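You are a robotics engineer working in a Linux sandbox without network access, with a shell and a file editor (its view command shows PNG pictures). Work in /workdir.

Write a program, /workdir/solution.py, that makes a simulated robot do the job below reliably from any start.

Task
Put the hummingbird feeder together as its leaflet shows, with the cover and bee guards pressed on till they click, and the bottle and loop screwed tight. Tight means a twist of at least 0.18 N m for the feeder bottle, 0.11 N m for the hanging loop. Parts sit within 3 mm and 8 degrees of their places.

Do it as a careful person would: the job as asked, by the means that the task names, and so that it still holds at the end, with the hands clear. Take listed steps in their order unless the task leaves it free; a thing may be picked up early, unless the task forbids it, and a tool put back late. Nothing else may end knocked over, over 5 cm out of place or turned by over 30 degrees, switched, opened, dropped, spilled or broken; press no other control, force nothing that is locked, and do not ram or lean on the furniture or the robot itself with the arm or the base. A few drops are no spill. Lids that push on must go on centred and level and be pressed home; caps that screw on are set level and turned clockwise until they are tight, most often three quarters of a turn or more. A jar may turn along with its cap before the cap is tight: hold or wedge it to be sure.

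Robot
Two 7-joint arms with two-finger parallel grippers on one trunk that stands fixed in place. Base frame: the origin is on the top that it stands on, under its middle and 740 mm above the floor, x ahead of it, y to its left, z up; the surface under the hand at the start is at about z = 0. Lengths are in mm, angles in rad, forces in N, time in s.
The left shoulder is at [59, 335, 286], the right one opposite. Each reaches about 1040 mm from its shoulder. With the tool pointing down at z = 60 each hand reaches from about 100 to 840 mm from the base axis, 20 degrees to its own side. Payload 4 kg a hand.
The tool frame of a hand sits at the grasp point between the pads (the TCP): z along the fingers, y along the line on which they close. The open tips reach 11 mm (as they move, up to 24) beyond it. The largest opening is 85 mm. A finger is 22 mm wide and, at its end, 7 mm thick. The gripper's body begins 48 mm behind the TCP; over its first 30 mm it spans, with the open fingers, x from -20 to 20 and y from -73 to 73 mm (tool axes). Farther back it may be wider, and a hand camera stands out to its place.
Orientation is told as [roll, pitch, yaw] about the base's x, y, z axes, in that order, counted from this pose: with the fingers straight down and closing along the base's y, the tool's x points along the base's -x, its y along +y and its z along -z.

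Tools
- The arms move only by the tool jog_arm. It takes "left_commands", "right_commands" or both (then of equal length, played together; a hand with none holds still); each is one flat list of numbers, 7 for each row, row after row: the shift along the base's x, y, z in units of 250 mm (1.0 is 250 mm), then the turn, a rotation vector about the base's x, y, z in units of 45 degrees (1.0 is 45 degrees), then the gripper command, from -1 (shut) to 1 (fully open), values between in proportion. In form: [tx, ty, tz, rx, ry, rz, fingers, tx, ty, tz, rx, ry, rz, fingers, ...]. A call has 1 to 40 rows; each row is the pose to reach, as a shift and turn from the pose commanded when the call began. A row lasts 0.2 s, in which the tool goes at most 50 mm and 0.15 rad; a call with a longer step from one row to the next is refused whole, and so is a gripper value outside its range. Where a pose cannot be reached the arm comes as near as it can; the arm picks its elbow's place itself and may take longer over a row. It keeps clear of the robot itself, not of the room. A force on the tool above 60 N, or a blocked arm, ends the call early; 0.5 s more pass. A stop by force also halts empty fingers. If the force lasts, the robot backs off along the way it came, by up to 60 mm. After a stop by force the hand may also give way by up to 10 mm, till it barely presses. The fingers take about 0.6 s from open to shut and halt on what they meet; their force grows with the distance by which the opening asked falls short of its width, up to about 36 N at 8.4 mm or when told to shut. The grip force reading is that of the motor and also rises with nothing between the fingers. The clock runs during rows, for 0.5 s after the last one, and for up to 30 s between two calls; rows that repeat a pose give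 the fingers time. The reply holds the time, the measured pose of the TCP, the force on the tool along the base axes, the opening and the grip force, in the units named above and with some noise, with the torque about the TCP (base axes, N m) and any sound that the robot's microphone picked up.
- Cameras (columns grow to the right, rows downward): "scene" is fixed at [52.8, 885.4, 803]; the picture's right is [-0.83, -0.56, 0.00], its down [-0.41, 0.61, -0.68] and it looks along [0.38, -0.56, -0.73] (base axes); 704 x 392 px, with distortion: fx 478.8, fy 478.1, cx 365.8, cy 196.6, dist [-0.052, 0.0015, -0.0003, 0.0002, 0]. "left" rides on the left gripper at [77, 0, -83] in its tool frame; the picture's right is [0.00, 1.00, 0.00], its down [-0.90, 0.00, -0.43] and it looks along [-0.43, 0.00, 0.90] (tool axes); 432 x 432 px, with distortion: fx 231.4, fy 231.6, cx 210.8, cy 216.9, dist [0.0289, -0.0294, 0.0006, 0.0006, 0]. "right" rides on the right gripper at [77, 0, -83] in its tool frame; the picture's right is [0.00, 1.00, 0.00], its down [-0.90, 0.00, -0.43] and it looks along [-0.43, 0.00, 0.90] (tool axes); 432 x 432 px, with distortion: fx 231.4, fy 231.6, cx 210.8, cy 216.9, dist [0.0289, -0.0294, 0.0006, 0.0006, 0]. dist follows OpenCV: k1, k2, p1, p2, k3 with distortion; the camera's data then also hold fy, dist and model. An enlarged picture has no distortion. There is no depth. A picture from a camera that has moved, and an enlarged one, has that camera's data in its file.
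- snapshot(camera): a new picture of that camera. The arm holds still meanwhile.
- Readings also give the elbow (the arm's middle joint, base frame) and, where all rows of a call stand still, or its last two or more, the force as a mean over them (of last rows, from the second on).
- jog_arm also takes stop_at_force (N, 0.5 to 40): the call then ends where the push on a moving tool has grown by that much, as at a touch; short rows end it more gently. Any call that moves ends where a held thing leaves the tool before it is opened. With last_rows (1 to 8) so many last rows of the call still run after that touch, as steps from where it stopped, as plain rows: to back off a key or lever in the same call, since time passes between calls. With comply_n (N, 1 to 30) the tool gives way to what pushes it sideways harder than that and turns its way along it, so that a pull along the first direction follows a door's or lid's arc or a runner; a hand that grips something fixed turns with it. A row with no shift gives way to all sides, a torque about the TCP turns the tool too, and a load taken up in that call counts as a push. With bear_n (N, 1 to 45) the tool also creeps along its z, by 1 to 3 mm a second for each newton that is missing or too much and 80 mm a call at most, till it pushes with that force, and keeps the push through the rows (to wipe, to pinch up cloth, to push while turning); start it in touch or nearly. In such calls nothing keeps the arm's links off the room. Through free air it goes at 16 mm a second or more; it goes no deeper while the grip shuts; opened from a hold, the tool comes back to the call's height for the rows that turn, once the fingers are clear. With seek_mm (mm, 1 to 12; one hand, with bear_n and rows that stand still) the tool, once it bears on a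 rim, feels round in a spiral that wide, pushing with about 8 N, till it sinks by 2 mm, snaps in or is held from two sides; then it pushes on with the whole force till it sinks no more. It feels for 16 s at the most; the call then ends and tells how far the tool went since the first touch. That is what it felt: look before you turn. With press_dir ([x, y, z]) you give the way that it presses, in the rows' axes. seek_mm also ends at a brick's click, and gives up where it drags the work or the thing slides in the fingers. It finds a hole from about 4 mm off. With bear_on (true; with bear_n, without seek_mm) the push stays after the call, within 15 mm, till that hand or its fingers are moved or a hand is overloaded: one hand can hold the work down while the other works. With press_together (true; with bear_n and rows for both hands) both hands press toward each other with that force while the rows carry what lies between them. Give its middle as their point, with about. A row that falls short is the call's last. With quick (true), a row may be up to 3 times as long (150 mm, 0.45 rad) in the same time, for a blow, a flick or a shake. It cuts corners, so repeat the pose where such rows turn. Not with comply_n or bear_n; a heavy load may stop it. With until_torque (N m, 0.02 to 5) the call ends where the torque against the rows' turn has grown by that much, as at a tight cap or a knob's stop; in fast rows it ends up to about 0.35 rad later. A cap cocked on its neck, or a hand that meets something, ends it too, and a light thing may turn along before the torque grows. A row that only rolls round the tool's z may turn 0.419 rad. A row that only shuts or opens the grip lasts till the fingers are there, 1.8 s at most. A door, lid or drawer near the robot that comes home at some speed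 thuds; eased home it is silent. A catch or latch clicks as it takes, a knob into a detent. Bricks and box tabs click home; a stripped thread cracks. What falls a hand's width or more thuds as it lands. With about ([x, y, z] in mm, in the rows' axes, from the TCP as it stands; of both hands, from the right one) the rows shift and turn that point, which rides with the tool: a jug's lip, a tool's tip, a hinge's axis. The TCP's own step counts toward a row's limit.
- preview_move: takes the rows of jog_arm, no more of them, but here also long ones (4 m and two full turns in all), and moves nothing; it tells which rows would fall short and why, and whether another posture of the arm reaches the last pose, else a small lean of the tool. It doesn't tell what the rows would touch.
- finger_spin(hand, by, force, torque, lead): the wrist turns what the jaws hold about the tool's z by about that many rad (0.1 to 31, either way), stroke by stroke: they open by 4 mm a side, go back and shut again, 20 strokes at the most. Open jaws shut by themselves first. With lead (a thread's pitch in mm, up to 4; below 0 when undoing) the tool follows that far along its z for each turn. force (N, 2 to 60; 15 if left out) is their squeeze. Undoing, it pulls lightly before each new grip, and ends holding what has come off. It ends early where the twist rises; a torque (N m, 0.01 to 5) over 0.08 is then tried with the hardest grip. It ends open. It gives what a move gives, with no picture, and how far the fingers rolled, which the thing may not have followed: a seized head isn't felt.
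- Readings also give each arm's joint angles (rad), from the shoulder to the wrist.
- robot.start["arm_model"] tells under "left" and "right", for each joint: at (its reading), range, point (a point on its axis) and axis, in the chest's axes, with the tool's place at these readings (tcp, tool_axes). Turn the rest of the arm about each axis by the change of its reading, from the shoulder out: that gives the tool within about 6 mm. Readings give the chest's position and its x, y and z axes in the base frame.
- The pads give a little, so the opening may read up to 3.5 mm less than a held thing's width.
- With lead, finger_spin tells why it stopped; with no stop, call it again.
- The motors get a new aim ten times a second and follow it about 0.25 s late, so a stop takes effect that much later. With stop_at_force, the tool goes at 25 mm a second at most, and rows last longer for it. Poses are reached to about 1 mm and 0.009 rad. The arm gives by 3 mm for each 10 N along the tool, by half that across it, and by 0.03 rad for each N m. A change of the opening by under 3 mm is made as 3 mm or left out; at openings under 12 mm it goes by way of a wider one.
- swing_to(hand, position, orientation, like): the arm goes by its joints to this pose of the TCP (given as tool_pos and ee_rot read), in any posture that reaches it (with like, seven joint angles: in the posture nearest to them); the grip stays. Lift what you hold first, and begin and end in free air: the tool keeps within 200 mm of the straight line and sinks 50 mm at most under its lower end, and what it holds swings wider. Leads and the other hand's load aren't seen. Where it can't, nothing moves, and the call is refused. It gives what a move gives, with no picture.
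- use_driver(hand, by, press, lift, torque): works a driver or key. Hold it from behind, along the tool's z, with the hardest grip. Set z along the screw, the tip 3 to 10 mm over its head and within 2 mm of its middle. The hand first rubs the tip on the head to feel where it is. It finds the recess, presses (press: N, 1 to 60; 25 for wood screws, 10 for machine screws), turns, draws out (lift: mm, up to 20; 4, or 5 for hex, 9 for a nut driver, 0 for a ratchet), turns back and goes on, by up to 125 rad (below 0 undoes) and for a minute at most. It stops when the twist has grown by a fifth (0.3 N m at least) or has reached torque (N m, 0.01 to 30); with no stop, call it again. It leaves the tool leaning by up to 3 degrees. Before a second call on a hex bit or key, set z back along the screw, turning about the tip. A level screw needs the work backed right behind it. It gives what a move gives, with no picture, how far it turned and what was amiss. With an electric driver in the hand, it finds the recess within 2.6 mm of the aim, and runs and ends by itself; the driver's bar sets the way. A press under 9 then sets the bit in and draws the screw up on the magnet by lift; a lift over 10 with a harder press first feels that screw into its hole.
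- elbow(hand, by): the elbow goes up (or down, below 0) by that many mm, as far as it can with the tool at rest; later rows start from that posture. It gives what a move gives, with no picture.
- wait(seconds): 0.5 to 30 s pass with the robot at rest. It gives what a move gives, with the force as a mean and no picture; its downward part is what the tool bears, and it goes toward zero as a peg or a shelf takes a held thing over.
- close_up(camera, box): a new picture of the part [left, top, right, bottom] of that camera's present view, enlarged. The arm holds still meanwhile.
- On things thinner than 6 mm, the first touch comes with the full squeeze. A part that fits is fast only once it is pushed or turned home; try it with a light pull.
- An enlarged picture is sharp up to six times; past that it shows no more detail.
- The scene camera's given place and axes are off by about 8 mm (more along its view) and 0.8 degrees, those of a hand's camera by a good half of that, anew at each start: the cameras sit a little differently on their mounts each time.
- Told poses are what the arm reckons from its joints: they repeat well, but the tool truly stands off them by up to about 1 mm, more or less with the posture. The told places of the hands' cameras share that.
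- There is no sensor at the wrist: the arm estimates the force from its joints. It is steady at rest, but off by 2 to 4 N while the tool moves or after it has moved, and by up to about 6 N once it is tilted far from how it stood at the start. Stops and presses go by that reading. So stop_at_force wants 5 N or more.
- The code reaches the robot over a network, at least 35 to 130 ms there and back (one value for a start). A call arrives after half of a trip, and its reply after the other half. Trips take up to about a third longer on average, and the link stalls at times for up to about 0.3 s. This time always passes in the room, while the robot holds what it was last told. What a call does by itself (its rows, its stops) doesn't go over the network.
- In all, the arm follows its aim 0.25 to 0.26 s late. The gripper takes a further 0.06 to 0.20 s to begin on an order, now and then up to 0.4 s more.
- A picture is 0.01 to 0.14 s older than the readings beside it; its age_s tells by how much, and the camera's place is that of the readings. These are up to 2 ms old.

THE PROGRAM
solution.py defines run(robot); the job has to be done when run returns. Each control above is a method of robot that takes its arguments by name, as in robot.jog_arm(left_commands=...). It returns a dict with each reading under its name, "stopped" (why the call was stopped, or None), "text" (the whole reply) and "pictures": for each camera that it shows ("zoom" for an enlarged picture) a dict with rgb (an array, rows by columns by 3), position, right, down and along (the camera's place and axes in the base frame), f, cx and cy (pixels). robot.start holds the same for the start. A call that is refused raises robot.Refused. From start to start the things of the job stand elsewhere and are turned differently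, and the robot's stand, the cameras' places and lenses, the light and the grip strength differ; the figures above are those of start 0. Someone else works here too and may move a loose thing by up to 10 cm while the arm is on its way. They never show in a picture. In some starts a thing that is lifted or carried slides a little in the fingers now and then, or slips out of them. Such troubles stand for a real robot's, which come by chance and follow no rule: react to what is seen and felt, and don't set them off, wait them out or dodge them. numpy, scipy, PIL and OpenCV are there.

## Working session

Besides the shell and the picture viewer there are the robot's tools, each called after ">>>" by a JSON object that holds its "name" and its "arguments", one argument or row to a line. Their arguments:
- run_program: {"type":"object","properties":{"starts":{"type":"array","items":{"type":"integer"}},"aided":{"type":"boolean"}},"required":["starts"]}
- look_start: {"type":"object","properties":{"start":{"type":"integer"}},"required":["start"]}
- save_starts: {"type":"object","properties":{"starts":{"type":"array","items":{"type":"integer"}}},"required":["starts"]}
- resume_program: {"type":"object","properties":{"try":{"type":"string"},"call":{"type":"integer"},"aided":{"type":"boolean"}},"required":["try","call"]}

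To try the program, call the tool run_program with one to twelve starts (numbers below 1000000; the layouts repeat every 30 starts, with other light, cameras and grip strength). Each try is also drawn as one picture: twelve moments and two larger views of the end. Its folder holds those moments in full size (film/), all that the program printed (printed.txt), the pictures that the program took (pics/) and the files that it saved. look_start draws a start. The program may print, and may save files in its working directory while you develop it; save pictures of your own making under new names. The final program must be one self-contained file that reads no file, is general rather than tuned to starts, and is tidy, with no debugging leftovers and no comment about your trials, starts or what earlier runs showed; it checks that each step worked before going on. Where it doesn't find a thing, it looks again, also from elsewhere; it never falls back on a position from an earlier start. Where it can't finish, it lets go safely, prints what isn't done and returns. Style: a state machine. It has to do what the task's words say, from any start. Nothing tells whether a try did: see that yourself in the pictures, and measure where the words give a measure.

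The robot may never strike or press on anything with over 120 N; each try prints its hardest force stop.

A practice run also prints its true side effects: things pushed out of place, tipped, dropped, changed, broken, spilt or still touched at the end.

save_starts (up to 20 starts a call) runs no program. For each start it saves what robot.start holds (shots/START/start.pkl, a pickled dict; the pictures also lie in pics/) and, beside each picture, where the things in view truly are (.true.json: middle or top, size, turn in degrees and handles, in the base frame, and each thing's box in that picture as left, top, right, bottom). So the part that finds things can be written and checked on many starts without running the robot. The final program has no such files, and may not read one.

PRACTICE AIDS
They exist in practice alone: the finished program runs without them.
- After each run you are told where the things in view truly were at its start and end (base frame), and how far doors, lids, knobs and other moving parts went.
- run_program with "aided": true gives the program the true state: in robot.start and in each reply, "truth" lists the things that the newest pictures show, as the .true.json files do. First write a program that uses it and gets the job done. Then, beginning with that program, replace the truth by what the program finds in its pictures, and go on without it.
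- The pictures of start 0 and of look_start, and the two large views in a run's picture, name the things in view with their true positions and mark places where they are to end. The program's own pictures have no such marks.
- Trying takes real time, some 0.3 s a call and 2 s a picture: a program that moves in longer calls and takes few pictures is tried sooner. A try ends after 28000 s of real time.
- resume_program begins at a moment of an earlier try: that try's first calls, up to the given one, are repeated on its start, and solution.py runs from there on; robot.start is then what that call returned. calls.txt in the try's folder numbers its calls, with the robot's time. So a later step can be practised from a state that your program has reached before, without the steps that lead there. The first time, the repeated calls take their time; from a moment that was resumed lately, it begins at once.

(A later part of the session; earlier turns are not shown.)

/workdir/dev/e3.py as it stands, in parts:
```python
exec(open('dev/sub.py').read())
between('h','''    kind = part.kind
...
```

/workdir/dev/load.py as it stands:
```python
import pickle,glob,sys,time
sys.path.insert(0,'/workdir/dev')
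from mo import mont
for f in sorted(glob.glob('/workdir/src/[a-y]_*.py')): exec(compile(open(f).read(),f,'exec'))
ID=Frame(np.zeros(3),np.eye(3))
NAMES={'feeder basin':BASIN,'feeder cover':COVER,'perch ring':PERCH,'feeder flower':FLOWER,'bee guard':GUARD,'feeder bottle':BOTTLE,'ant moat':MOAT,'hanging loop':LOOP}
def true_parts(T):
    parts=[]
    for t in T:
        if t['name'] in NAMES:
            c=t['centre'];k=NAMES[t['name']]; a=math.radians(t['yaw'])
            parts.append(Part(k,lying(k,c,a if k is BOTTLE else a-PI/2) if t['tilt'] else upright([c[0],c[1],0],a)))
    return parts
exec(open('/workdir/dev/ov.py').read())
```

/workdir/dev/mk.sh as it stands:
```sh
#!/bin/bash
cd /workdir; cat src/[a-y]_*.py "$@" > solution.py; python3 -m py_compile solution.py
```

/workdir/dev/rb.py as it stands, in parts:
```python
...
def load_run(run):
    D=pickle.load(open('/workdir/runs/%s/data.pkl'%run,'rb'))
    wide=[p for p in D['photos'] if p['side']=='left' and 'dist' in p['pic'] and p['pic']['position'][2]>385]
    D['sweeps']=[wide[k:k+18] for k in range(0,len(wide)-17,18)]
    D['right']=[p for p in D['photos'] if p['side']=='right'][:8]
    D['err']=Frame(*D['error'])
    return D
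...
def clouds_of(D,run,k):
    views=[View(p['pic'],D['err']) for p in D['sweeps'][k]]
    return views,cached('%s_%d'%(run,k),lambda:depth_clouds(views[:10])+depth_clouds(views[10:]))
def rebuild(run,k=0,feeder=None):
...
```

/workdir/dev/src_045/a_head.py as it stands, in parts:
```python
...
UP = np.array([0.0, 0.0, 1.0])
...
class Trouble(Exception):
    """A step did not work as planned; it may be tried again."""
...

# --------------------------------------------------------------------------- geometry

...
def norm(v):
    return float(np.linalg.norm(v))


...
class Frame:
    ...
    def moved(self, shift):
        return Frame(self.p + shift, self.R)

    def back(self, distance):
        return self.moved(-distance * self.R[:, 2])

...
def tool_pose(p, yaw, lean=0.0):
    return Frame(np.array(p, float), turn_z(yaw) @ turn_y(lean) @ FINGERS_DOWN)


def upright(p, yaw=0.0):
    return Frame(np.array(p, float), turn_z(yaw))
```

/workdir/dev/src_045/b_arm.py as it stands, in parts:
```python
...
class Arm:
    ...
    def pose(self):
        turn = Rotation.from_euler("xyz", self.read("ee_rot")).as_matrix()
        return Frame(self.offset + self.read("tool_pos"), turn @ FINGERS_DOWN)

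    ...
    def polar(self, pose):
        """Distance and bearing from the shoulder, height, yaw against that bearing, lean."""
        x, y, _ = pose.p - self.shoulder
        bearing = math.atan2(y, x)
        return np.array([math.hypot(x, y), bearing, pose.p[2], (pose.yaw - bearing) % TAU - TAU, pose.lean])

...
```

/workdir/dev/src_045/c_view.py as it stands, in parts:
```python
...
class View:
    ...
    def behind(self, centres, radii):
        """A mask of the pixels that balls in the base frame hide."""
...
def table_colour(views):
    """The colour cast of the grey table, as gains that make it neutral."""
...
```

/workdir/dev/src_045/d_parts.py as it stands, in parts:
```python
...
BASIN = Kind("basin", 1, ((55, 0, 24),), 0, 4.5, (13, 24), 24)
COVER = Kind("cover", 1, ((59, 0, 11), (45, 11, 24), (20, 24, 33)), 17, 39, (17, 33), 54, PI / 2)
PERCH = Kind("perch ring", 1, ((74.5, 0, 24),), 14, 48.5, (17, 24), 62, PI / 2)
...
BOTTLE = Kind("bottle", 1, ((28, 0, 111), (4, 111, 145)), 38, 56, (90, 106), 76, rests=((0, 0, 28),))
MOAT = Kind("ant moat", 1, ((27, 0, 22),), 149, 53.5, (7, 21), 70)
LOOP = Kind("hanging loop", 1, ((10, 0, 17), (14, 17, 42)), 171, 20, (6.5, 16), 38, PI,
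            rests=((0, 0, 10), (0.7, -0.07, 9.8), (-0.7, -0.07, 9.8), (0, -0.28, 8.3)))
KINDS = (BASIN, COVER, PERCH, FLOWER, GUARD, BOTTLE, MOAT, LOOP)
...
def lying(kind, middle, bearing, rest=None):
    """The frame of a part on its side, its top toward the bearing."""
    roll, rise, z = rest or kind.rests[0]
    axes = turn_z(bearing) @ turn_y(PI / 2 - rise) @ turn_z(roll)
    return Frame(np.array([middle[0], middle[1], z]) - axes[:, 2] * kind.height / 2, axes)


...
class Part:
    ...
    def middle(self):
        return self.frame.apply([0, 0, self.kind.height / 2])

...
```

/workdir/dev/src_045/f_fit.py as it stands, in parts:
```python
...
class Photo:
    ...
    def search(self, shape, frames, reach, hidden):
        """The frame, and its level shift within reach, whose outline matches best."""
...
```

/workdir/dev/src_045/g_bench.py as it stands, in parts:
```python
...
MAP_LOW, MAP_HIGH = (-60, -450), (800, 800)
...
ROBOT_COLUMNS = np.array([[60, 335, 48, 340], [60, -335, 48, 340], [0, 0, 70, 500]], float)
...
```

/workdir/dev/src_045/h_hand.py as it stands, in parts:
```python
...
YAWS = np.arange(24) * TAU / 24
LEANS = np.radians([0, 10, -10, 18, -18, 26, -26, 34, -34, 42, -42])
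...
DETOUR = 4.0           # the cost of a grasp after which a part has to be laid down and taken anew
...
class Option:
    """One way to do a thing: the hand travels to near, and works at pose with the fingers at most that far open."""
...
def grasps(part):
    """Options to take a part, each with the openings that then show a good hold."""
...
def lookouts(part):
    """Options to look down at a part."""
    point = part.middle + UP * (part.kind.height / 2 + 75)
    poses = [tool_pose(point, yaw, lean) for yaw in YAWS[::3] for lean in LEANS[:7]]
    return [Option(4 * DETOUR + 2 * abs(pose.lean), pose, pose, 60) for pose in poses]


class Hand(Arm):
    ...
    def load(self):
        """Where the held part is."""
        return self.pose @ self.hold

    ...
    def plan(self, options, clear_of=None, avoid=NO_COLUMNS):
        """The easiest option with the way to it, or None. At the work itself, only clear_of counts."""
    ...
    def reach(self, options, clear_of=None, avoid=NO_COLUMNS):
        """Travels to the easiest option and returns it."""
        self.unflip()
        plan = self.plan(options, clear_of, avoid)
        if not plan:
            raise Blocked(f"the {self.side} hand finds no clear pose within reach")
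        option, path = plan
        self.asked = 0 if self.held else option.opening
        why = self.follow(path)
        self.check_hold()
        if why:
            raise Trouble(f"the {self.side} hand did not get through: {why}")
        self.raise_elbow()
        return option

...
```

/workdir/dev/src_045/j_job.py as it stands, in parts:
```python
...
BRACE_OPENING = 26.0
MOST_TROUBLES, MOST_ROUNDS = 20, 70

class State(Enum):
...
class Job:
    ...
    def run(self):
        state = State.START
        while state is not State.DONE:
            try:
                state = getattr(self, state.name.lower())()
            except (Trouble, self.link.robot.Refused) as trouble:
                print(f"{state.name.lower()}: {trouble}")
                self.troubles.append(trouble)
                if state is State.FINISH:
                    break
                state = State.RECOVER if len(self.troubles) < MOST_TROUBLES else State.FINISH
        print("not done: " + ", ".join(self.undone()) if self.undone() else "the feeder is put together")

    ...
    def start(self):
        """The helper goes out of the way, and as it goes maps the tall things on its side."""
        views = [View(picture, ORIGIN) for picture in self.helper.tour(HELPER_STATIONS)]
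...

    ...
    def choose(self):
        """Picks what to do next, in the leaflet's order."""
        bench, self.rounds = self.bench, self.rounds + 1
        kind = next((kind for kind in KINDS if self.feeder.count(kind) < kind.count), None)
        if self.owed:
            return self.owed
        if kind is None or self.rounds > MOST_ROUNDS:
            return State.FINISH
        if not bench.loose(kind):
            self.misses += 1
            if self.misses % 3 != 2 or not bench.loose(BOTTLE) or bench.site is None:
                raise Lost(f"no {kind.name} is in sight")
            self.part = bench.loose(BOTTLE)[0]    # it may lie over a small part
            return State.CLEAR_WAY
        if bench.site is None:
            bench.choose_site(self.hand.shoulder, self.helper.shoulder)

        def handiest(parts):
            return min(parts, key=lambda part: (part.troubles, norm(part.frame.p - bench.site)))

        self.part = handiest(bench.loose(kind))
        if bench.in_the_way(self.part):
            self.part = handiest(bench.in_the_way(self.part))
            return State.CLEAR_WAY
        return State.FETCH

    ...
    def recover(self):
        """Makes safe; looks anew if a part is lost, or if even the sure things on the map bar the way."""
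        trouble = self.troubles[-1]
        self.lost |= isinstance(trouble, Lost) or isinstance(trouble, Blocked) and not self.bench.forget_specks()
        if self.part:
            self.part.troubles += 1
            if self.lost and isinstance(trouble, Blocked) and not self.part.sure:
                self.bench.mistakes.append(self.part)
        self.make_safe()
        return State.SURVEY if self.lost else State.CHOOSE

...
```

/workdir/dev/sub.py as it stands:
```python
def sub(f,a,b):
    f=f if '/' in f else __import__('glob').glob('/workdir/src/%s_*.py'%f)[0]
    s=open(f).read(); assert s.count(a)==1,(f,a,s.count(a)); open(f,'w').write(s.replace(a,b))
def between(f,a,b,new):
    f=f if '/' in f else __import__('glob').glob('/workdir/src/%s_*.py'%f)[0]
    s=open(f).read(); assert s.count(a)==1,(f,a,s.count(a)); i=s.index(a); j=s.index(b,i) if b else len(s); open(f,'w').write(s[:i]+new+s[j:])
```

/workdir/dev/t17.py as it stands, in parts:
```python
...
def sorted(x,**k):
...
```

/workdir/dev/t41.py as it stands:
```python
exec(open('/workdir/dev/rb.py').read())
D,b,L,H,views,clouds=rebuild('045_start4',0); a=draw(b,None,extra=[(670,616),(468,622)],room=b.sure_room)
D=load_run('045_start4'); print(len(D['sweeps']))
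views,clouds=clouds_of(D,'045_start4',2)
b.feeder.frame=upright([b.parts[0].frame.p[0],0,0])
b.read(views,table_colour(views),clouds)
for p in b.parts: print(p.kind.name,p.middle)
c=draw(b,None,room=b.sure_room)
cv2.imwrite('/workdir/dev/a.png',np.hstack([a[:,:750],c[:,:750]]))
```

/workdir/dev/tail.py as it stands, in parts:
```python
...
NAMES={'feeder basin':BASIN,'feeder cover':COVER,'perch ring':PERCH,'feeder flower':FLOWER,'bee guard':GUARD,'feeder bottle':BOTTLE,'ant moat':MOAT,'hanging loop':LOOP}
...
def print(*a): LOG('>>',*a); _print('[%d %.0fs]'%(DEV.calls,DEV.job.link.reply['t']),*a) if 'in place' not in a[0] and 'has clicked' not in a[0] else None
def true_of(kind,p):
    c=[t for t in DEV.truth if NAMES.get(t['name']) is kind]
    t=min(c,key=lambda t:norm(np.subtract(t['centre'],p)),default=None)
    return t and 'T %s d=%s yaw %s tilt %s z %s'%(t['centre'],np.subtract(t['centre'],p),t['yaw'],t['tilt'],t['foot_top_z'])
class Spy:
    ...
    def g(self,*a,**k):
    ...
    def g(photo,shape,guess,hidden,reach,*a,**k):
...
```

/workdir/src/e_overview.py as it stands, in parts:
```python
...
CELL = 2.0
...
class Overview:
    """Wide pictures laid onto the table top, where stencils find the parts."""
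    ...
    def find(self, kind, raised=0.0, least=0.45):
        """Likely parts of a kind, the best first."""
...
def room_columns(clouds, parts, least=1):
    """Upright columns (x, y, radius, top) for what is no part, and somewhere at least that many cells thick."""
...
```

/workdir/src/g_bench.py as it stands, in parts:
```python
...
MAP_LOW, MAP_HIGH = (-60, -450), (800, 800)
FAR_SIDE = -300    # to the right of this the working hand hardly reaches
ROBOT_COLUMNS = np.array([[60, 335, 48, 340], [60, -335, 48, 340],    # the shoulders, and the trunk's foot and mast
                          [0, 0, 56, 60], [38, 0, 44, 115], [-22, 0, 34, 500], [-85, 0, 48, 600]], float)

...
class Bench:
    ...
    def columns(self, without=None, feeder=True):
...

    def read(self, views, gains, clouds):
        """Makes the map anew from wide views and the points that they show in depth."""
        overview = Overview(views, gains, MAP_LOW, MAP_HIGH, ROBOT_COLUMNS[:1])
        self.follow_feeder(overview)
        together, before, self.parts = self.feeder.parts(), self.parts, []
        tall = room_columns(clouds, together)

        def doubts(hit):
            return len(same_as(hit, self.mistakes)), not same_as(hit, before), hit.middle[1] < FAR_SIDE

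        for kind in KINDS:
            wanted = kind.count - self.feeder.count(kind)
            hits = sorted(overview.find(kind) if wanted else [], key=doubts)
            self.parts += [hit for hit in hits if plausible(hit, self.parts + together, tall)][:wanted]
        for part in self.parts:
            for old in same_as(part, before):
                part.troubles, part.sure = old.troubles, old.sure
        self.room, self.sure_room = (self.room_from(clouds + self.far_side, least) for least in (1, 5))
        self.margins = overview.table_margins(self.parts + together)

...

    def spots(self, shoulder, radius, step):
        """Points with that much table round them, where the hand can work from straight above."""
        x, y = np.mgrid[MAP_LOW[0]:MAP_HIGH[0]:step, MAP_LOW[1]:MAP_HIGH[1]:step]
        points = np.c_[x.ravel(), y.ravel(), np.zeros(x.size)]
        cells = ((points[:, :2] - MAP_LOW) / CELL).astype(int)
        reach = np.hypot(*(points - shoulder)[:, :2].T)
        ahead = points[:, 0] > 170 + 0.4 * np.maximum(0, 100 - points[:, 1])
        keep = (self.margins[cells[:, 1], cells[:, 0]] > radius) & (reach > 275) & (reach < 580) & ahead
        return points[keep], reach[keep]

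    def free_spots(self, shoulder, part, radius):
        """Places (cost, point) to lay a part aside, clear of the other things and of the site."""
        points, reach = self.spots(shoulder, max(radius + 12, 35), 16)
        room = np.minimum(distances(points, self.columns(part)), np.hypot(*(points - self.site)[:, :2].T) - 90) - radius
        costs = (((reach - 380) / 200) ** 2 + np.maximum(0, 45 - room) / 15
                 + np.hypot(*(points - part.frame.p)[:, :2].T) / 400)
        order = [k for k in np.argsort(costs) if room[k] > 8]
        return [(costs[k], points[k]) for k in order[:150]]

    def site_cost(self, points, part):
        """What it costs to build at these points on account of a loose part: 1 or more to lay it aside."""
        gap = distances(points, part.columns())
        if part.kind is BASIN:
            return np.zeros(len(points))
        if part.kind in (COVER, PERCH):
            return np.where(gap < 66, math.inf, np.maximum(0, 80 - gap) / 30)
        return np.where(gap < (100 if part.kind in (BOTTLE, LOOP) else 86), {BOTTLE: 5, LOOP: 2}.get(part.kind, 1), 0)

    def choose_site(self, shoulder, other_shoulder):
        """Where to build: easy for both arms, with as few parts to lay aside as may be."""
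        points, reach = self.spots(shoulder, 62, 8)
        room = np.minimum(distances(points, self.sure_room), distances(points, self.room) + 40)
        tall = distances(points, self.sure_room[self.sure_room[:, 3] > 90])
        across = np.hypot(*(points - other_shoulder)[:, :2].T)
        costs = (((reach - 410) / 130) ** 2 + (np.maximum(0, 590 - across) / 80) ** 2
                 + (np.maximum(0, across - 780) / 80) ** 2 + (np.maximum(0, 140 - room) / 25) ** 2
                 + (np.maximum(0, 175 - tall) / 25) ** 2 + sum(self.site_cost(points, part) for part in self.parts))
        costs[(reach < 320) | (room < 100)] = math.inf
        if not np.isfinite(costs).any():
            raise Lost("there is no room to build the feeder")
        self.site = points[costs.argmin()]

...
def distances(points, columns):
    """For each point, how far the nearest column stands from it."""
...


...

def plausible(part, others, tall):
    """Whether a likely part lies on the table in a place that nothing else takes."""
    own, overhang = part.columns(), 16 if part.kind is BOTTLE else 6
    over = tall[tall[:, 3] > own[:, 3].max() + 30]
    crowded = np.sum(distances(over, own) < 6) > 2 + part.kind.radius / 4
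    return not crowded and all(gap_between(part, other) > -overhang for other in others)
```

```bash
cd /workdir && cat > dev/e1.py <<'E'
exec(open('dev/sub.py').read())
sub('a','''# --------------------------------------------------------------------------- geometry''','''class Bumped(Lost):
    """The hand has met something that is not on the map."""


# --------------------------------------------------------------------------- geometry''')
sub('g','''        tall = room_columns(clouds, together)
''','''        tall, walls = room_columns(clouds, together), room_columns(clouds, together, 5)
        walls = walls[(walls[:, 3] > BOTTLE.height + 10) & (distances(walls, ROBOT_COLUMNS) > 35)]
''')
sub('g','''            hits = sorted(overview.find(kind) if wanted else [], key=doubts)
''','''            hits = sorted((hit for hit in (overview.find(kind) if wanted else []) if not behind(hit, walls)), key=doubts)
''')
sub('g','''def plausible(''','''def behind(part, walls):
    """Whether something tall stands between a likely part and the working shoulder: it is then a picture on that."""
    way = np.linspace([*part.middle[:2], 0], [*ROBOT_COLUMNS[0, :2], 0], 40)
    return np.sum(distances(walls, way) < 30) > 5


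def plausible(''')
between('g','''    def spots(''','''    def site_cost(''','''    def spots(self, shoulder, radius, step):
        """Points with that much table round them, where the hand can work from straight above.

        Gives them with their distances from the shoulder and from the end of the bare table.
        """
        x, y = np.mgrid[MAP_LOW[0]:MAP_HIGH[0]:step, MAP_LOW[1]:MAP_HIGH[1]:step]
        points = np.c_[x.ravel(), y.ravel(), np.zeros(x.size)]
        cols, rows = ((points[:, :2] - MAP_LOW) / CELL).astype(int).T
        reach, margin = np.hypot(*(points - shoulder)[:, :2].T), self.margins[rows, cols]
        ahead = points[:, 0] > 170 + 0.4 * np.maximum(0, 100 - points[:, 1])
        keep = (margin > radius) & (reach > 275) & (reach < 580) & ahead
        return points[keep], reach[keep], margin[keep]

    def free_spots(self, shoulder, part, radius):
        """Places (cost, point) to lay a part aside: clear of the site and the other things, and far from the edge."""
        points, reach, margin = self.spots(shoulder, max(radius + 12, 35), 16)
        room = np.minimum(distances(points, self.columns(part)), np.hypot(*(points - self.site)[:, :2].T) - 90) - radius
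        costs = (((reach - 380) / 200) ** 2 + np.maximum(0, 45 - room) / 15
                 + np.maximum(0, 90 + 0.7 * part.kind.height - margin) / 45
                 + np.hypot(*(points - part.frame.p)[:, :2].T) / 400)
        order = [k for k in np.argsort(costs) if room[k] > 8]
        return [(costs[k], points[k]) for k in order[:150]]

''')
sub('g','''        points, reach = self.spots(shoulder, 62, 8)''','''        points, reach, margin = self.spots(shoulder, 62, 8)''')
sub('g','''                 + (np.maximum(0, 175 - tall) / 25) ** 2 + sum(self.site_cost(points, part) for part in self.parts))''',
'''                 + (np.maximum(0, 175 - tall) / 25) ** 2 + np.maximum(0, 170 - margin) / 60
                 + sum(self.site_cost(points, part) for part in self.parts))''')
sub('h','''    poses = [tool_pose(point, yaw, lean) for yaw in YAWS[::3] for lean in LEANS[:7]]
    return [Option(4 * DETOUR + 2 * abs(pose.lean), pose, pose, 60) for pose in poses]''',
'''    poses = [(tool_pose(point, yaw, lean).back(far), far) for yaw in YAWS[::2] for lean in LEANS for far in (0, 70)]
    return [Option(4 * DETOUR + 2 * abs(pose.lean) + far / 30, pose, pose, 60) for pose, far in poses]''')
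sub('h','''            raise Trouble(f"the {self.side} hand did not get through: {why}")''',
'''            raise (Bumped if "force" in why else Trouble)(f"the {self.side} hand did not get through: {why}")''')
sub('j','''                state = State.RECOVER if len(self.troubles) < MOST_TROUBLES else State.FINISH''',
'''                bumps = sum(isinstance(each, Bumped) for each in self.troubles)
                state = State.RECOVER if len(self.troubles) < MOST_TROUBLES and bumps < MOST_BUMPS else State.FINISH''')
sub('j','MOST_TROUBLES, MOST_ROUNDS = 20, 70','MOST_TROUBLES, MOST_BUMPS, MOST_ROUNDS = 20, 2, 70')
sub('j','''isinstance(trouble, Blocked) and not self.part.sure:''','''isinstance(trouble, (Blocked, Bumped)) and not self.part.sure:''')
E
python3 dev/e1.py; cat > dev/t45.py <<'E'
exec(open('/workdir/dev/rb.py').read())
run=sys.argv[1]; site=eval(sys.argv[2])
D,b,L,H,views,clouds=rebuild(run,0)
L.reaches=lambda path:True
f=b.feeder; f.frame=upright([*site,0]); f.places=[(k,upright([0,0,k.seat])) for k in (BASIN,COVER,PERCH,BOTTLE,MOAT)]
b.room=b.sure_room; b.site=f.frame.p
L.aim=tool_pose([*site,260],-2); L.polar_now=lambda:L.polar(L.aim)
for x,y in eval(sys.argv[3]):
    out=[]
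    for bearing in np.radians([0,90,180,270]):
        p=Part(LOOP,lying(LOOP,[x,y],bearing)); b.parts=[p]; cols=b.columns(p)
        a=L.plan(lookouts(p),cols); g=L.plan(grasps(p),cols)
        out.append('%s/%s'%('%.1f'%(a[0].cost-16) if a else '-','%.1f'%g[0].cost if g else '-'))
    print(x,y,*out,flush=True)
E
time python3 dev/t45.py 045_start16 "(277,49)" "[(58,95),(30,100),(90,80),(110,30),(110,-40),(60,-95),(40,160),(60,230),(130,280),(140,335),(60,420)]"
```

```text
58 95 0.0/0.6 0.0/6.6 0.0/4.5 0.0/6.6
30 100 0.0/- 0.0/10.2 0.0/4.6 0.0/10.2
90 80 0.0/4.5 0.0/6.3 0.0/4.2 0.0/6.3
110 30 0.0/4.3 0.0/6.5 0.0/4.3 0.0/6.5
110 -40 0.0/0.6 0.0/4.3 0.0/4.3 0.0/6.3
60 -95 0.0/0.0 0.0/4.2 0.0/4.6 0.0/4.3
40 160 0.6/0.0 0.6/6.7 0.6/4.7 0.6/6.7
60 230 1.2/8.0 1.2/4.5 1.2/6.8 1.2/0.6
130 280 1.2/8.3 1.2/4.7 1.2/4.7 1.2/8.3
140 335 1.2/0.0 1.2/6.7 1.2/4.6 1.2/6.7
60 420 1.2/8.2 1.2/0.0 1.2/8.2 1.2/4.6
real	0m26.752s
user	0m25.689s
sys	0m0.861s
```

```bash
cd /workdir && python3 dev/t41.py; grep -n "^>>\|map hanging\|map ant\|located hanging\|located ant\|preview\|== SURVEY" runs/045_start18/log.txt | tail -42 | cut -c1-200
```

```text
3
cover [380.  374.   16.5]
bottle [670. 616.  28.]
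ant moat [464. 298.  11.]
hanging loop [338. 154.  10.]
681:>> the bottle is tight at 0.39 N m
695:>> the bottle is in place
701:   located ant moat [452.4 317.7  11. ] yaw -0 up 1.0 T [453.0, 318.0, 11.0] d=[0.6 0.3 0. ] yaw -152.0 tilt 0 z [0.0, 22.0]
709:>> fetch: the fingers did not get a good hold of the ant moat
717:>> fetch: the ant moat is not where it was
719:== SURVEY ant moat real 1692
740:   map ant moat [356. 312.  11.] 
741:   map hanging loop [350. -28.  10.] lying -156
748:   located ant moat [356.9 313.2  11. ] yaw -0 up 1.0 T [358.0, 313.0, 11.0] d=[ 1.1 -0.2  0. ] yaw -150.0 tilt 0 z [0.0, 22.0]
749:>> fetch: the left hand finds no clear pose within reach
757:   located ant moat [357.1 313.   11. ] yaw -0 up 1.0 T [358.0, 313.0, 11.0] d=[0.9 0.  0. ] yaw -150.0 tilt 0 z [0.0, 22.0]
782:>> the ant moat is in place
785:  #588 preview left hand would fall short: row 5, 6, 7, 8, 9, 10, 11, 12 (row 5: joint 1 at its end (1 is at the shoulder); short by 25.0 mm and 0.07 rad; another posture of the arm reaches the la
786:  #589 preview left hand would fall short: row 5, 6, 7, 8, 9, 10, 11, 12 (row 5: joint 1 at its end (1 is at the shoulder); short by 25.0 mm and 0.017 rad; another posture of the arm reaches the l
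787:  #590 preview left hand would fall short: row 8, 9, 10, 11, 12, 13, 14, 15, 16 (row 8: joint 1 at its end (1 is at the shoulder); short by 19.0 mm and 0.122 rad; another posture of the arm reache
788:  #591 preview left hand would fall short: row 6, 7, 8, 9, 10, 11, 12, 13, 14 (row 6: joint 1 at its end (1 is at the shoulder); short by 7.0 mm and 0.035 rad; another posture of the arm reaches t
789:  #592 preview left hand would fall short: row 11, 12, 13, 14, 15, 16, 17, 18, 19, 20 (row 11: joint 1 at its end (1 is at the shoulder); short by 14.0 mm and 0.105 rad; another posture of the arm
790:  #593 preview left hand would fall short: row 14, 15, 16, 17, 18, 19, 20, 21, 22, 23, 24, 25 (row 14: joint 1 at its end (1 is at the shoulder); short by 3.0 mm and 0.035 rad; another posture of 
791:  #594 preview left hand would fall short: row 19, 20, 21, 22, 23, 24, 25, 26, 27, 28, 29, 30, 31 (row 19: joint 1 at its end (1 is at the shoulder); short by 8.0 mm and 0.122 rad; another posture
792:  #595 preview left hand would fall short: row 6, 7, 8, 9, 10, 11, 12 (row 6: joint 1 at its end (1 is at the shoulder); short by 25.0 mm and 0.07 rad; another posture of the arm reaches the last 
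793:  #596 preview left hand would fall short: row 4, 5, 6, 7, 8, 9, 10, 11, 12 (row 4: joint 1 at its end (1 is at the shoulder); short by 18.0 mm and 0.052 rad; another posture of the arm reaches th
794:  #597 preview left hand would fall short: row 6, 7, 8, 9, 10, 11, 12 (row 6: joint 1 at its end (1 is at the shoulder); short by 7.0 mm and 0.0 rad; another posture of the arm reaches the last po
795:  #598 preview left hand would fall short: row 4, 5, 6, 7, 8, 9, 10, 11, 12 (row 4: joint 1 at its end (1 is at the shoulder); short by 21.0 mm and 0.035 rad; another posture of the arm reaches th
796:  #599 preview left hand would fall short: row 7, 8, 9, 10, 11, 12, 13, 14, 15, 16 (row 7: joint 1 at its end (1 is at the shoulder); short by 14.0 mm and 0.087 rad; another posture of the arm rea
797:>> fetch: the left hand finds no clear pose within reach
799:== SURVEY hanging loop real 1842
826:   map hanging loop [704.   8.  10.] lying -72
829:>> fetch: the left hand finds no clear pose within reach
833:>> fetch: the left hand finds no clear pose within reach
835:== SURVEY hanging loop real 1928
856:   map hanging loop [ 414. -434.   21.] 
864:>> fetch: the hanging loop is not where it was
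866:== SURVEY hanging loop real 2039
888:   map hanging loop [ 274. -390.   21.] 
896:>> fetch: the hanging loop is not where it was
898:== SURVEY hanging loop real 2152
919:   map hanging loop [350. -26.  10.] lying -156
925:   located hanging loop [349.8 -27.5  10. ] yaw -154 up 0.0 T [349.0, -27.0, 10.0] d=[-0.8  0.5  0. ] yaw -64.0 tilt 90 z [0.0, 20.0]
945:   located hanging loop [373.2 -18.6  21. ] yaw -150 up 1.0 T [373.0, -19.0, 21.0] d=[-0.2 -0.4  0. ] yaw -60.0 tilt 0 z [0.0, 43.0]
1069:>> the hanging loop is tight at 0.25 N m
1083:>> the hanging loop is in place
1087:>> the feeder is put together
```

```bash
cd /workdir && sed -n '742,784p' runs/045_start18/log.txt | cut -c1-190; sed -n '785p' runs/045_start18/log.txt; python3 - <<'E'
import pickle
s=pickle.load(open('/workdir/shots/18/start.pkl','rb'))
m=s['arm_model']['left']; print(m['range']); print(m['at']); print(m['axis'])
E
```

```text
== CHOOSE ant moat real 1767
== FETCH ant moat real 1767
  #566 t861 l jog 29  [356.1, 312.4, 97.0] F [1.3, 0.0, -0.4] g 59.8 J [ 2.  -0.7  2.1  2.3  0.3  0.6  1.5]
  #567 t864 l elb 0  [356.3, 312.5, 96.7] F [0.5, -0.8, -1.3] g 59.8 J [ 2.5 -0.5  2.8  2.3 -0.5  0.7  2.4]
   reached left [356. 312.  97.] twist -4.65 lean 26 cost 16.9
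   fit #568.58 sup 1.00 len 219 reach 8 [356.9 313.2   0. ] moved [0.9 1.2 0. ] yaw -0.0 doubt 0.03 0.02 0.000 0.0s
   located ant moat [356.9 313.2  11. ] yaw -0 up 1.0 T [358.0, 313.0, 11.0] d=[ 1.1 -0.2  0. ] yaw -150.0 tilt 0 z [0.0, 22.0]
>> fetch: the left hand finds no clear pose within reach
== RECOVER ant moat real 1798
== CHOOSE ant moat real 1798
== FETCH ant moat real 1798
  #570 t867 l jog 7  [357.4, 313.2, 103.9] F [3.1, 0.1, -1.1] g 70.0 J [ 3.  -0.3  3.   2.3  0.1  0.5  1.5]
   reached left [356.9 313.2  27.1] twist -4.66 lean -0 cost 0.0
   fit #571.59 sup 0.88 len 186 reach 8 [357.1 313.    0. ] moved [ 0.2 -0.2  0. ] yaw -0.0 doubt 0.03 0.04 0.000 0.1s
   fit #571.60 sup 0.88 len 186 reach 22 [357.1 313.    0. ] moved [ 0.2 -0.2  0. ] yaw -0.0 doubt 0.03 0.04 0.000 0.1s
   located ant moat [357.1 313.   11. ] yaw -0 up 1.0 T [358.0, 313.0, 11.0] d=[0.9 0.  0. ] yaw -150.0 tilt 0 z [0.0, 22.0]
  #573 t868 l jog 1  [357.3, 313.3, 103.9] F [3.1, 0.1, -1.1] g 70.0 J [ 3.  -0.3  3.   2.3  0.1  0.5  1.5]
   reached left [357.1 313.   27.1] twist -4.66 lean -0 cost 0.0
  #574 t869 l jog 2  [357.7, 313.5, 69.1] F [0.6, 1.5, 0.0] g 70.0 J [ 3.  -0.4  3.   2.3  0.2  0.4  1.4]
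  #575 t872 l jog 15 st8 [357.4, 313.3, 27.2] F [0.5, 1.3, 2.0] g 70.0 J [ 2.9 -0.6  2.8  2.4  0.7  0.3  0.9]
  #576 t874 l jog 3  [357.5, 313.5, 27.5] F [-0.2, 1.1, 0.3] g 52.5 J [ 2.9 -0.6  2.8  2.4  0.7  0.3  0.9]
== MOUNT ant moat real 1809
  #578 t877 l jog 10  [409.3, 216.4, 226.8] F [1.1, 1.7, 0.8] g 52.5 J [ 2.7 -0.3  2.2  1.9  0.3  1.1  1.2]
   reached left [397.3 172.6 176.6] twist -4.54 lean 0 cost 0.0
   fit #579.61 sup 0.99 len 342 reach 14 [397.1 172.4   0. ] moved [-0.2 -0.1  0. ] yaw 29.9 doubt 0.03 0.04 0.000 0.0s
   feeder [397.1 172.4   0. ] yaw 29.9 T [397.0, 173.0, 34.0] d=[-0.1  0.6  0.5] yaw -60.0 tilt 0 z [17.0, 50.0]
   held T [409.0, 215.0, 210.0] d=[-0.  -1.  -0.3] yaw -165.0 tilt 0 z [199.0, 221.0]
  #580 t878 l jog 4  [397.2, 172.7, 214.2] F [2.0, -0.7, 0.8] g 52.5 J [ 2.8 -0.4  2.2  1.9  0.3  1.   1.1]
  #581 t884 l jog 26 st6 [397.0, 172.9, 176.6] F [0.6, 0.9, 2.0] g 52.5 J [ 2.8 -0.4  2.2  2.   0.4  0.9  1. ]
     foot [396.8 172.4 149.1]
  #582 t885 l jog 2  [397.1, 172.9, 176.6] F [0.8, 0.7, 2.1] g 52.5 J [ 2.8 -0.4  2.2  2.   0.4  0.9  1. ]
  #583 t887 l jog 3  [396.9, 172.9, 176.5] F [1.4, 0.4, 0.4] g 59.8 J [ 2.8 -0.4  2.2  2.   0.4  0.9  1. ]
  #584 t888 l jog 3  [396.4, 173.4, 226.3] F [1.6, -0.8, -1.1] g 59.8 J [ 2.7 -0.4  2.1  1.9  0.4  1.1  1.1]
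== CONFIRM ant moat real 1837
  #586 t889 l jog 2  [397.2, 173.2, 230.2] F [1.9, 0.7, -1.0] g 59.8 J [ 2.7 -0.4  2.1  1.9  0.3  1.1  1.1]
   reached left [397.1 172.4 196. ] twist -4.54 lean -0 cost 0.0
   fit #587.62 sup 0.93 len 393 reach 6 [397.3 172.6   0. ] moved [0.2 0.2 0. ] yaw 29.7 doubt 0.06 0.06 0.003 0.0s
   feeder [397.3 172.6   0. ] yaw 29.7 T [397.0, 173.0, 34.0] d=[-0.3  0.4  0.5] yaw -60.0 tilt 0 z [17.0, 50.0]
   last ant moat T [397.0, 172.0, 160.0] d=[-0.3 -0.6  0. ] yaw -165.0 tilt 0 z [149.0, 171.0]
   fit #587.63 sup 0.71 len 103 reach 5 [396.6 171.7 149. ] moved [-0.6 -0.8  0. ] yaw 29.7 doubt 0.04 0.07 0.000 0.0s
>> the ant moat is in place
== CHOOSE ant moat real 1838
== FETCH hanging loop real 1838
  #588 preview left hand would fall short: row 5, 6, 7, 8, 9, 10, 11, 12 (row 5: joint 1 at its end (1 is at the shoulder); short by 25.0 mm and 0.07 rad; another posture of the arm reaches the last pose)
[[-3.05433, 3.05433], [-2.19911, 2.19911], [-3.05433, 3.05433], [0.03491, 2.53073], [-3.05433, 3.05433], [-2.04204, 2.04204], [-3.05433, 3.05433]]
[-0.85608, 0.66008, -1.55299, 1.63956, 0.66288, 1.5043, 2.39721]
[[0.0, 0.0, -1.0], [-0.7552, 0.6555, 0.0], [0.4019, 0.4631, 0.79], [0.5042, 0.6082, -0.6131], [0.735, -0.6749, -0.0652], [0.6765, 0.7365, 0.0013], [0.0019, 0.0001, -1.0]]
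```

```bash
cd /workdir && sed -n '720,739p;799,825p' runs/045_start18/log.txt | cut -c1-150 | sed 's/F \[[^]]*\]//'; cat > dev/t46.py <<'E'
import re,glob
for f in sorted(glob.glob('/workdir/runs/04[2-5]_*/log.txt')):
    n=0;tot=0;first=None;lim=0
    for l in open(f):
        m=re.search(r'#(\d+) t\d+ l .* J \[([^\]]*)\]',l)
        lim+='joint 1 at its end' in l or 'joint 3 at its end' in l
        if m:
            J=[float(v) for v in re.findall(r'-?\d+\.\d*',m.group(2))]; tot+=1
            if abs(J[2])>2.1: n+=1; first=first or m.group(1)
    if n or lim: print(f.split('/')[3],n,tot,first,lim)
E
python3 dev/t46.py
```

```text
  #527 t792 l jog 9  [452.5, 318.1, 370.2]  g 84.7 J [ 0.7  0.2  0.8  1.5 -0.2  1.5  0.4]
  #528 t798 l jog 26  [525.5, 604.3, 370.0]  g 84.7 J [-0.1  0.8  1.3  0.9 -0.8  1.9 -2.2]
  #530 t800 l jog 4  [531.6, 496.2, 370.1]  g 84.7 J [ 0.3  0.7  1.4  1.1 -0.7  1.8 -2.1]
  #531 t802 l elb 0  [531.7, 496.6, 370.0]  g 84.7 J [-0.1  0.5  0.5  1.1 -0.2  1.6 -2.5]
  #533 t804 l jog 4  [594.6, 408.8, 369.5]  g 84.7 J [ 0.   0.6  0.4  0.9 -0.2  1.7 -2.5]
  #535 t806 l jog 4  [560.0, 308.0, 369.5]  g 84.7 J [ 0.2  0.5  0.3  1.1 -0.2  1.6 -2.5]
  #537 t807 l jog 4  [585.7, 203.3, 369.5]  g 84.7 J [ 0.4  0.6  0.3  0.9 -0.2  1.7 -2.5]
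  #539 t809 l jog 4  [514.6, 122.3, 369.8]  g 84.7 J [ 0.5  0.5  0.2  1.1 -0.1  1.6 -2.6]
  #541 t810 l jog 4  [499.3, 15.8, 369.4]  g 84.7 J [ 0.7  0.6  0.1  0.9 -0.1  1.7 -2.6]
  #543 t812 l jog 4  [403.8, -32.8, 370.3]  g 84.7 J [ 0.9  0.5  0.1  1.1 -0.   1.6 -2.6]
  #545 t813 l jog 4  [349.2, -125.6, 369.9]  g 84.7 J [ 1.   0.6  0.   0.9 -0.   1.7 -2.6]
  #547 t815 l jog 4  [242.6, -134.1, 370.5]  g 84.7 J [ 1.2  0.5 -0.   1.1  0.   1.6 -2.6]
  #549 t820 l jog 21  [155.0, 76.7, 330.1]  g 84.7 J [ 0.9 -0.1 -0.3  1.9 -0.   1.4  0.1]
  #551 t821 l jog 4  [209.9, 155.3, 329.5]  g 84.7 J [ 0.7 -0.2 -0.1  1.9 -0.   1.4  0.1]
  #553 t823 l jog 4  [295.4, 196.7, 329.6]  g 84.7 J [ 0.5 -0.1  0.   1.9  0.   1.4 -0. ]
  #555 t824 l jog 4  [287.0, 291.5, 330.0]  g 84.7 J [ 0.4 -0.2  0.2  2.   0.   1.4 -0.1]
  #557 t826 l jog 4  [326.2, 379.5, 330.2]  g 84.7 J [ 0.2 -0.1  0.4  1.9  0.   1.4 -0. ]
  #559 t828 l jog 4  [258.5, 446.4, 329.8]  g 84.7 J [ 0.1 -0.2  0.5  2.   0.1  1.4 -0.2]
  #561 t829 l jog 4  [232.1, 538.3, 329.7]  g 84.7 J [-0.1 -0.1  0.7  1.9  0.1  1.4 -0.1]
  #563 t831 l jog 4  [137.2, 546.3, 330.1]  g 84.7 J [-0.2 -0.3  0.7  2.   0.2  1.4 -0.3]
== SURVEY hanging loop real 1842
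  #600 t893 l jog 6  [397.5, 173.5, 369.7]  g 84.7 J [ 2.6 -0.2  2.   1.5  0.2  1.5  1.2]
  #601 t901 l jog 38  [502.8, 640.2, 369.2]  g 84.7 J [ 2.3 -0.6  2.7  0.9  0.2  1.7 -2.7]
  #603 t902 l jog 4  [517.3, 533.5, 369.3]  g 84.7 J [ 2.4 -0.5  2.7  1.1  0.2  1.6 -2.8]
  #605 t904 l jog 4  [586.6, 451.4, 370.1]  g 84.7 J [ 2.6 -0.6  2.6  0.9  0.3  1.7 -2.8]
  #607 t906 l jog 4  [559.9, 348.1, 369.9]  g 84.7 J [ 2.7 -0.5  2.5  1.1  0.3  1.6 -2.8]
  #609 t907 l jog 4  [593.9, 246.0, 370.0]  g 84.7 J [ 3.  -0.6  2.5  0.9  0.4  1.7 -2.8]
  #611 t909 l jog 4  [530.3, 159.4, 370.1]  g 84.7 J [ 3.1 -0.5  2.4  1.1  0.3  1.7 -2.8]
  #613 t910 l jog 4  [528.7, 99.6, 369.8]  g 84.7 J [ 3.1 -0.7  1.9  1.   0.7  1.8 -3.1] left hand out of reach, approached as far a
  #614 t911 l elb 0  [528.4, 99.6, 370.1]  g 84.7 J [ 3.1 -0.7  1.9  1.   0.7  1.8 -3.1]
  #616 t912 l jog 5  [520.7, 92.4, 369.0]  g 84.7 J [ 3.1 -0.7  1.9  1.   0.7  1.8 -3.1] left hand out of reach, approached as far a
  #617 t913 l elb 0  [520.7, 92.4, 368.9]  g 84.7 J [ 3.1 -0.7  1.9  1.   0.7  1.8 -3.1]
  #619 t914 l jog 7  [517.9, 88.8, 369.0]  g 84.7 J [ 3.1 -0.7  1.9  1.   0.7  1.8 -3.1] left hand out of reach, approached as far a
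  #620 t915 l elb 0  [518.2, 88.9, 368.8]  g 84.7 J [ 3.1 -0.7  1.9  1.   0.7  1.8 -3.1]
  #622 t916 l jog 9  [511.9, 83.0, 368.3]  g 84.7 J [ 3.1 -0.7  1.9  1.   0.7  1.8 -3.1] left hand out of reach, approached as far as
  #623 t917 l elb 0  [511.9, 83.0, 368.2]  g 84.7 J [ 3.1 -0.7  1.9  1.   0.7  1.8 -3.1]
  #625 t923 l jog 25  [174.4, 85.1, 330.3]  g 84.7 J [ 2.8 -0.5  1.1  1.9  0.4  1.5 -0.7]
  #626 t925 l elb 0  [174.6, 85.3, 330.3]  g 84.7 J [ 2.2 -0.2  0.9  1.9  0.1  1.4 -0.2]
  #628 t926 l jog 4  [223.1, 168.3, 329.7]  g 84.7 J [ 2.  -0.4  0.8  2.   0.3  1.4 -0.4]
  #629 t928 l elb 0  [222.9, 167.6, 330.0]  g 84.7 J [ 1.4 -0.2  0.5  2.   0.1  1.4 -0.2]
  #631 t930 l jog 4  [305.1, 216.6, 329.6]  g 84.7 J [ 1.2 -0.1  0.7  1.9  0.1  1.4 -0.1]
  #633 t931 l jog 4  [288.7, 310.8, 329.9]  g 84.7 J [ 1.1 -0.3  0.7  2.   0.2  1.4 -0.3]
  #635 t933 l jog 4  [321.5, 400.3, 330.3]  g 84.7 J [ 1.  -0.3  1.   1.9  0.2  1.4 -0.3]
  #637 t934 l jog 4  [248.6, 462.3, 329.7]  g 84.7 J [ 0.7 -0.4  0.9  2.   0.3  1.5 -0.6]
  #638 t936 l elb 0  [248.8, 462.2, 329.8]  g 84.7 J [ 0.2 -0.3  0.6  2.   0.1  1.4 -0.2]
  #640 t938 l jog 4  [215.2, 551.7, 330.0]  g 84.7 J [ 0.  -0.2  0.8  1.9  0.1  1.4 -0.2]
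  #642 t939 l jog 4  [119.1, 552.0, 329.6]  g 84.7 J [-0.2 -0.3  0.8  2.   0.2  1.4 -0.4]
042_start7 0 40 None 2
045_start18 17 531 567 12
045_start21 7 453 449 0
```

```bash
cd /workdir && cat > dev/e1.py <<'E'
exec(open('dev/sub.py').read())
sub('g','walls[:, 3] > BOTTLE.height + 10','walls[:, 3] > 124')
sub('g','np.sum(distances(walls, way) < 30) > 5','np.sum(distances(walls, way) < 35) > 8')
sub('j','MOST_TROUBLES, MOST_BUMPS, MOST_ROUNDS = 20, 2, 70','MOST_TROUBLES, MOST_BUMPS, MOST_ROUNDS = 30, 2, 90')
sub('j','''            if self.lost and isinstance(trouble, (Blocked, Bumped)) and not self.part.sure:
                self.bench.mistakes.append(self.part)''','''            barred = self.lost and isinstance(trouble, Blocked) and self.part.troubles > 2
            if (barred or isinstance(trouble, Bumped)) and not self.part.sure:
                self.bench.mistakes.append(self.part)''')
E
python3 dev/e1.py; cat > dev/t47.py <<'E'
exec(open('/workdir/dev/rb.py').read())
for run in sys.argv[1:]:
    D=load_run(run)
    for k in range(len(D['sweeps']))[:3]:
        views,clouds=clouds_of(D,run,k)
        T=D['sweeps'][k][12]['truth']
        allT={}
        for p in D['sweeps'][k]:
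            for t in p['truth']: allT[(t['name'],round(t['centre'][0]/5),round(t['centre'][1]/5))]=t
        tp=true_parts(allT.values())
        tog=[p for p,t in zip(tp,[t for t in allT.values() if t['name'] in NAMES]) if t['foot_top_z'][0]>8]
        tog=[Part(p.kind,p.frame.moved(UP*p.kind.seat)) for p in tog]
        walls=room_columns(clouds,tog,5); walls=walls[(walls[:, 3] > 124) & (distances(walls, ROBOT_COLUMNS) > 35)]
        def n(p): return int(np.sum(distances(walls,np.linspace([*p.middle[:2], 0], [*ROBOT_COLUMNS[0, :2], 0], 40))<35))
        ov=Overview(views,table_colour(views),MAP_LOW,MAP_HIGH,ROBOT_COLUMNS[:1])
        fl=[]
        for kind in KINDS:
            for h in ov.find(kind):
                if not any(q.kind is kind and norm((q.middle-h.middle)[:2])<25 for q in tp) and h.middle[0]>500 and h.middle[1]>-200: fl.append('%s(%d,%d):%d'%(kind.name[-4:],*h.middle[:2],n(h)))
        print(run,k,'real max',max(map(n,tp)),'false',*fl,flush=True)
E
timeout 560 python3 dev/t47.py 045_start4 045_start18 045_start16 045_start21 045_start22
```

```text
045_start4 0 real max 0 false ttle(600,598):29
045_start4 1 real max 0 false ttle(530,618):0 ttle(600,598):26 ttle(552,588):0
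045_start4 2 real max 0 false ttle(670,616):23 ttle(600,598):13
045_start18 0 real max 0 false
045_start18 1 real max 0 false
045_start18 2 real max 1 false ttle(656,294):63
045_start16 0 real max 0 false
045_start16 1 real max 0 false
045_start16 2 real max 0 false
045_start21 0 real max 1 false ttle(594,466):84
045_start21 1 real max 2 false ttle(596,460):81
045_start22 0 real max 0 false
045_start22 1 real max 0 false ttle(594,526):80
```

```bash
cd /workdir && cat > dev/e1.py <<'E'
exec(open('dev/sub.py').read())
sub('j','MOST_TROUBLES, MOST_BUMPS, MOST_ROUNDS = 30, 2, 90','MOST_TROUBLES, MOST_BUMPS, MOST_MISSES, MOST_ROUNDS = 30, 2, 7, 90')
sub('j','if kind is None or self.rounds > MOST_ROUNDS:','if kind is None or self.rounds > MOST_ROUNDS or self.misses > MOST_MISSES:')
sub('g','''        tall, walls = room_columns(clouds, together), room_columns(clouds, together, 5)
        walls = walls[(walls[:, 3] > 124) & (distances(walls, ROBOT_COLUMNS) > 35)]
''','''        tall, thick = (room_columns(clouds, together, least) for least in (1, 5))
        walls = thick[(thick[:, 3] > WALL_HEIGHT) & (distances(thick, ROBOT_COLUMNS) > 35)]
''')
sub('g','''FAR_SIDE = -300    # to the right of this the working hand hardly reaches
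''','''FAR_SIDE = -300      # to the right of this the working hand hardly reaches
WALL_HEIGHT = 124    # higher than the body of any part
''')
E
python3 dev/e1.py; dev/mk.sh dev/tail.py; python3 -c "import solution"
```

```text
(no output)
```

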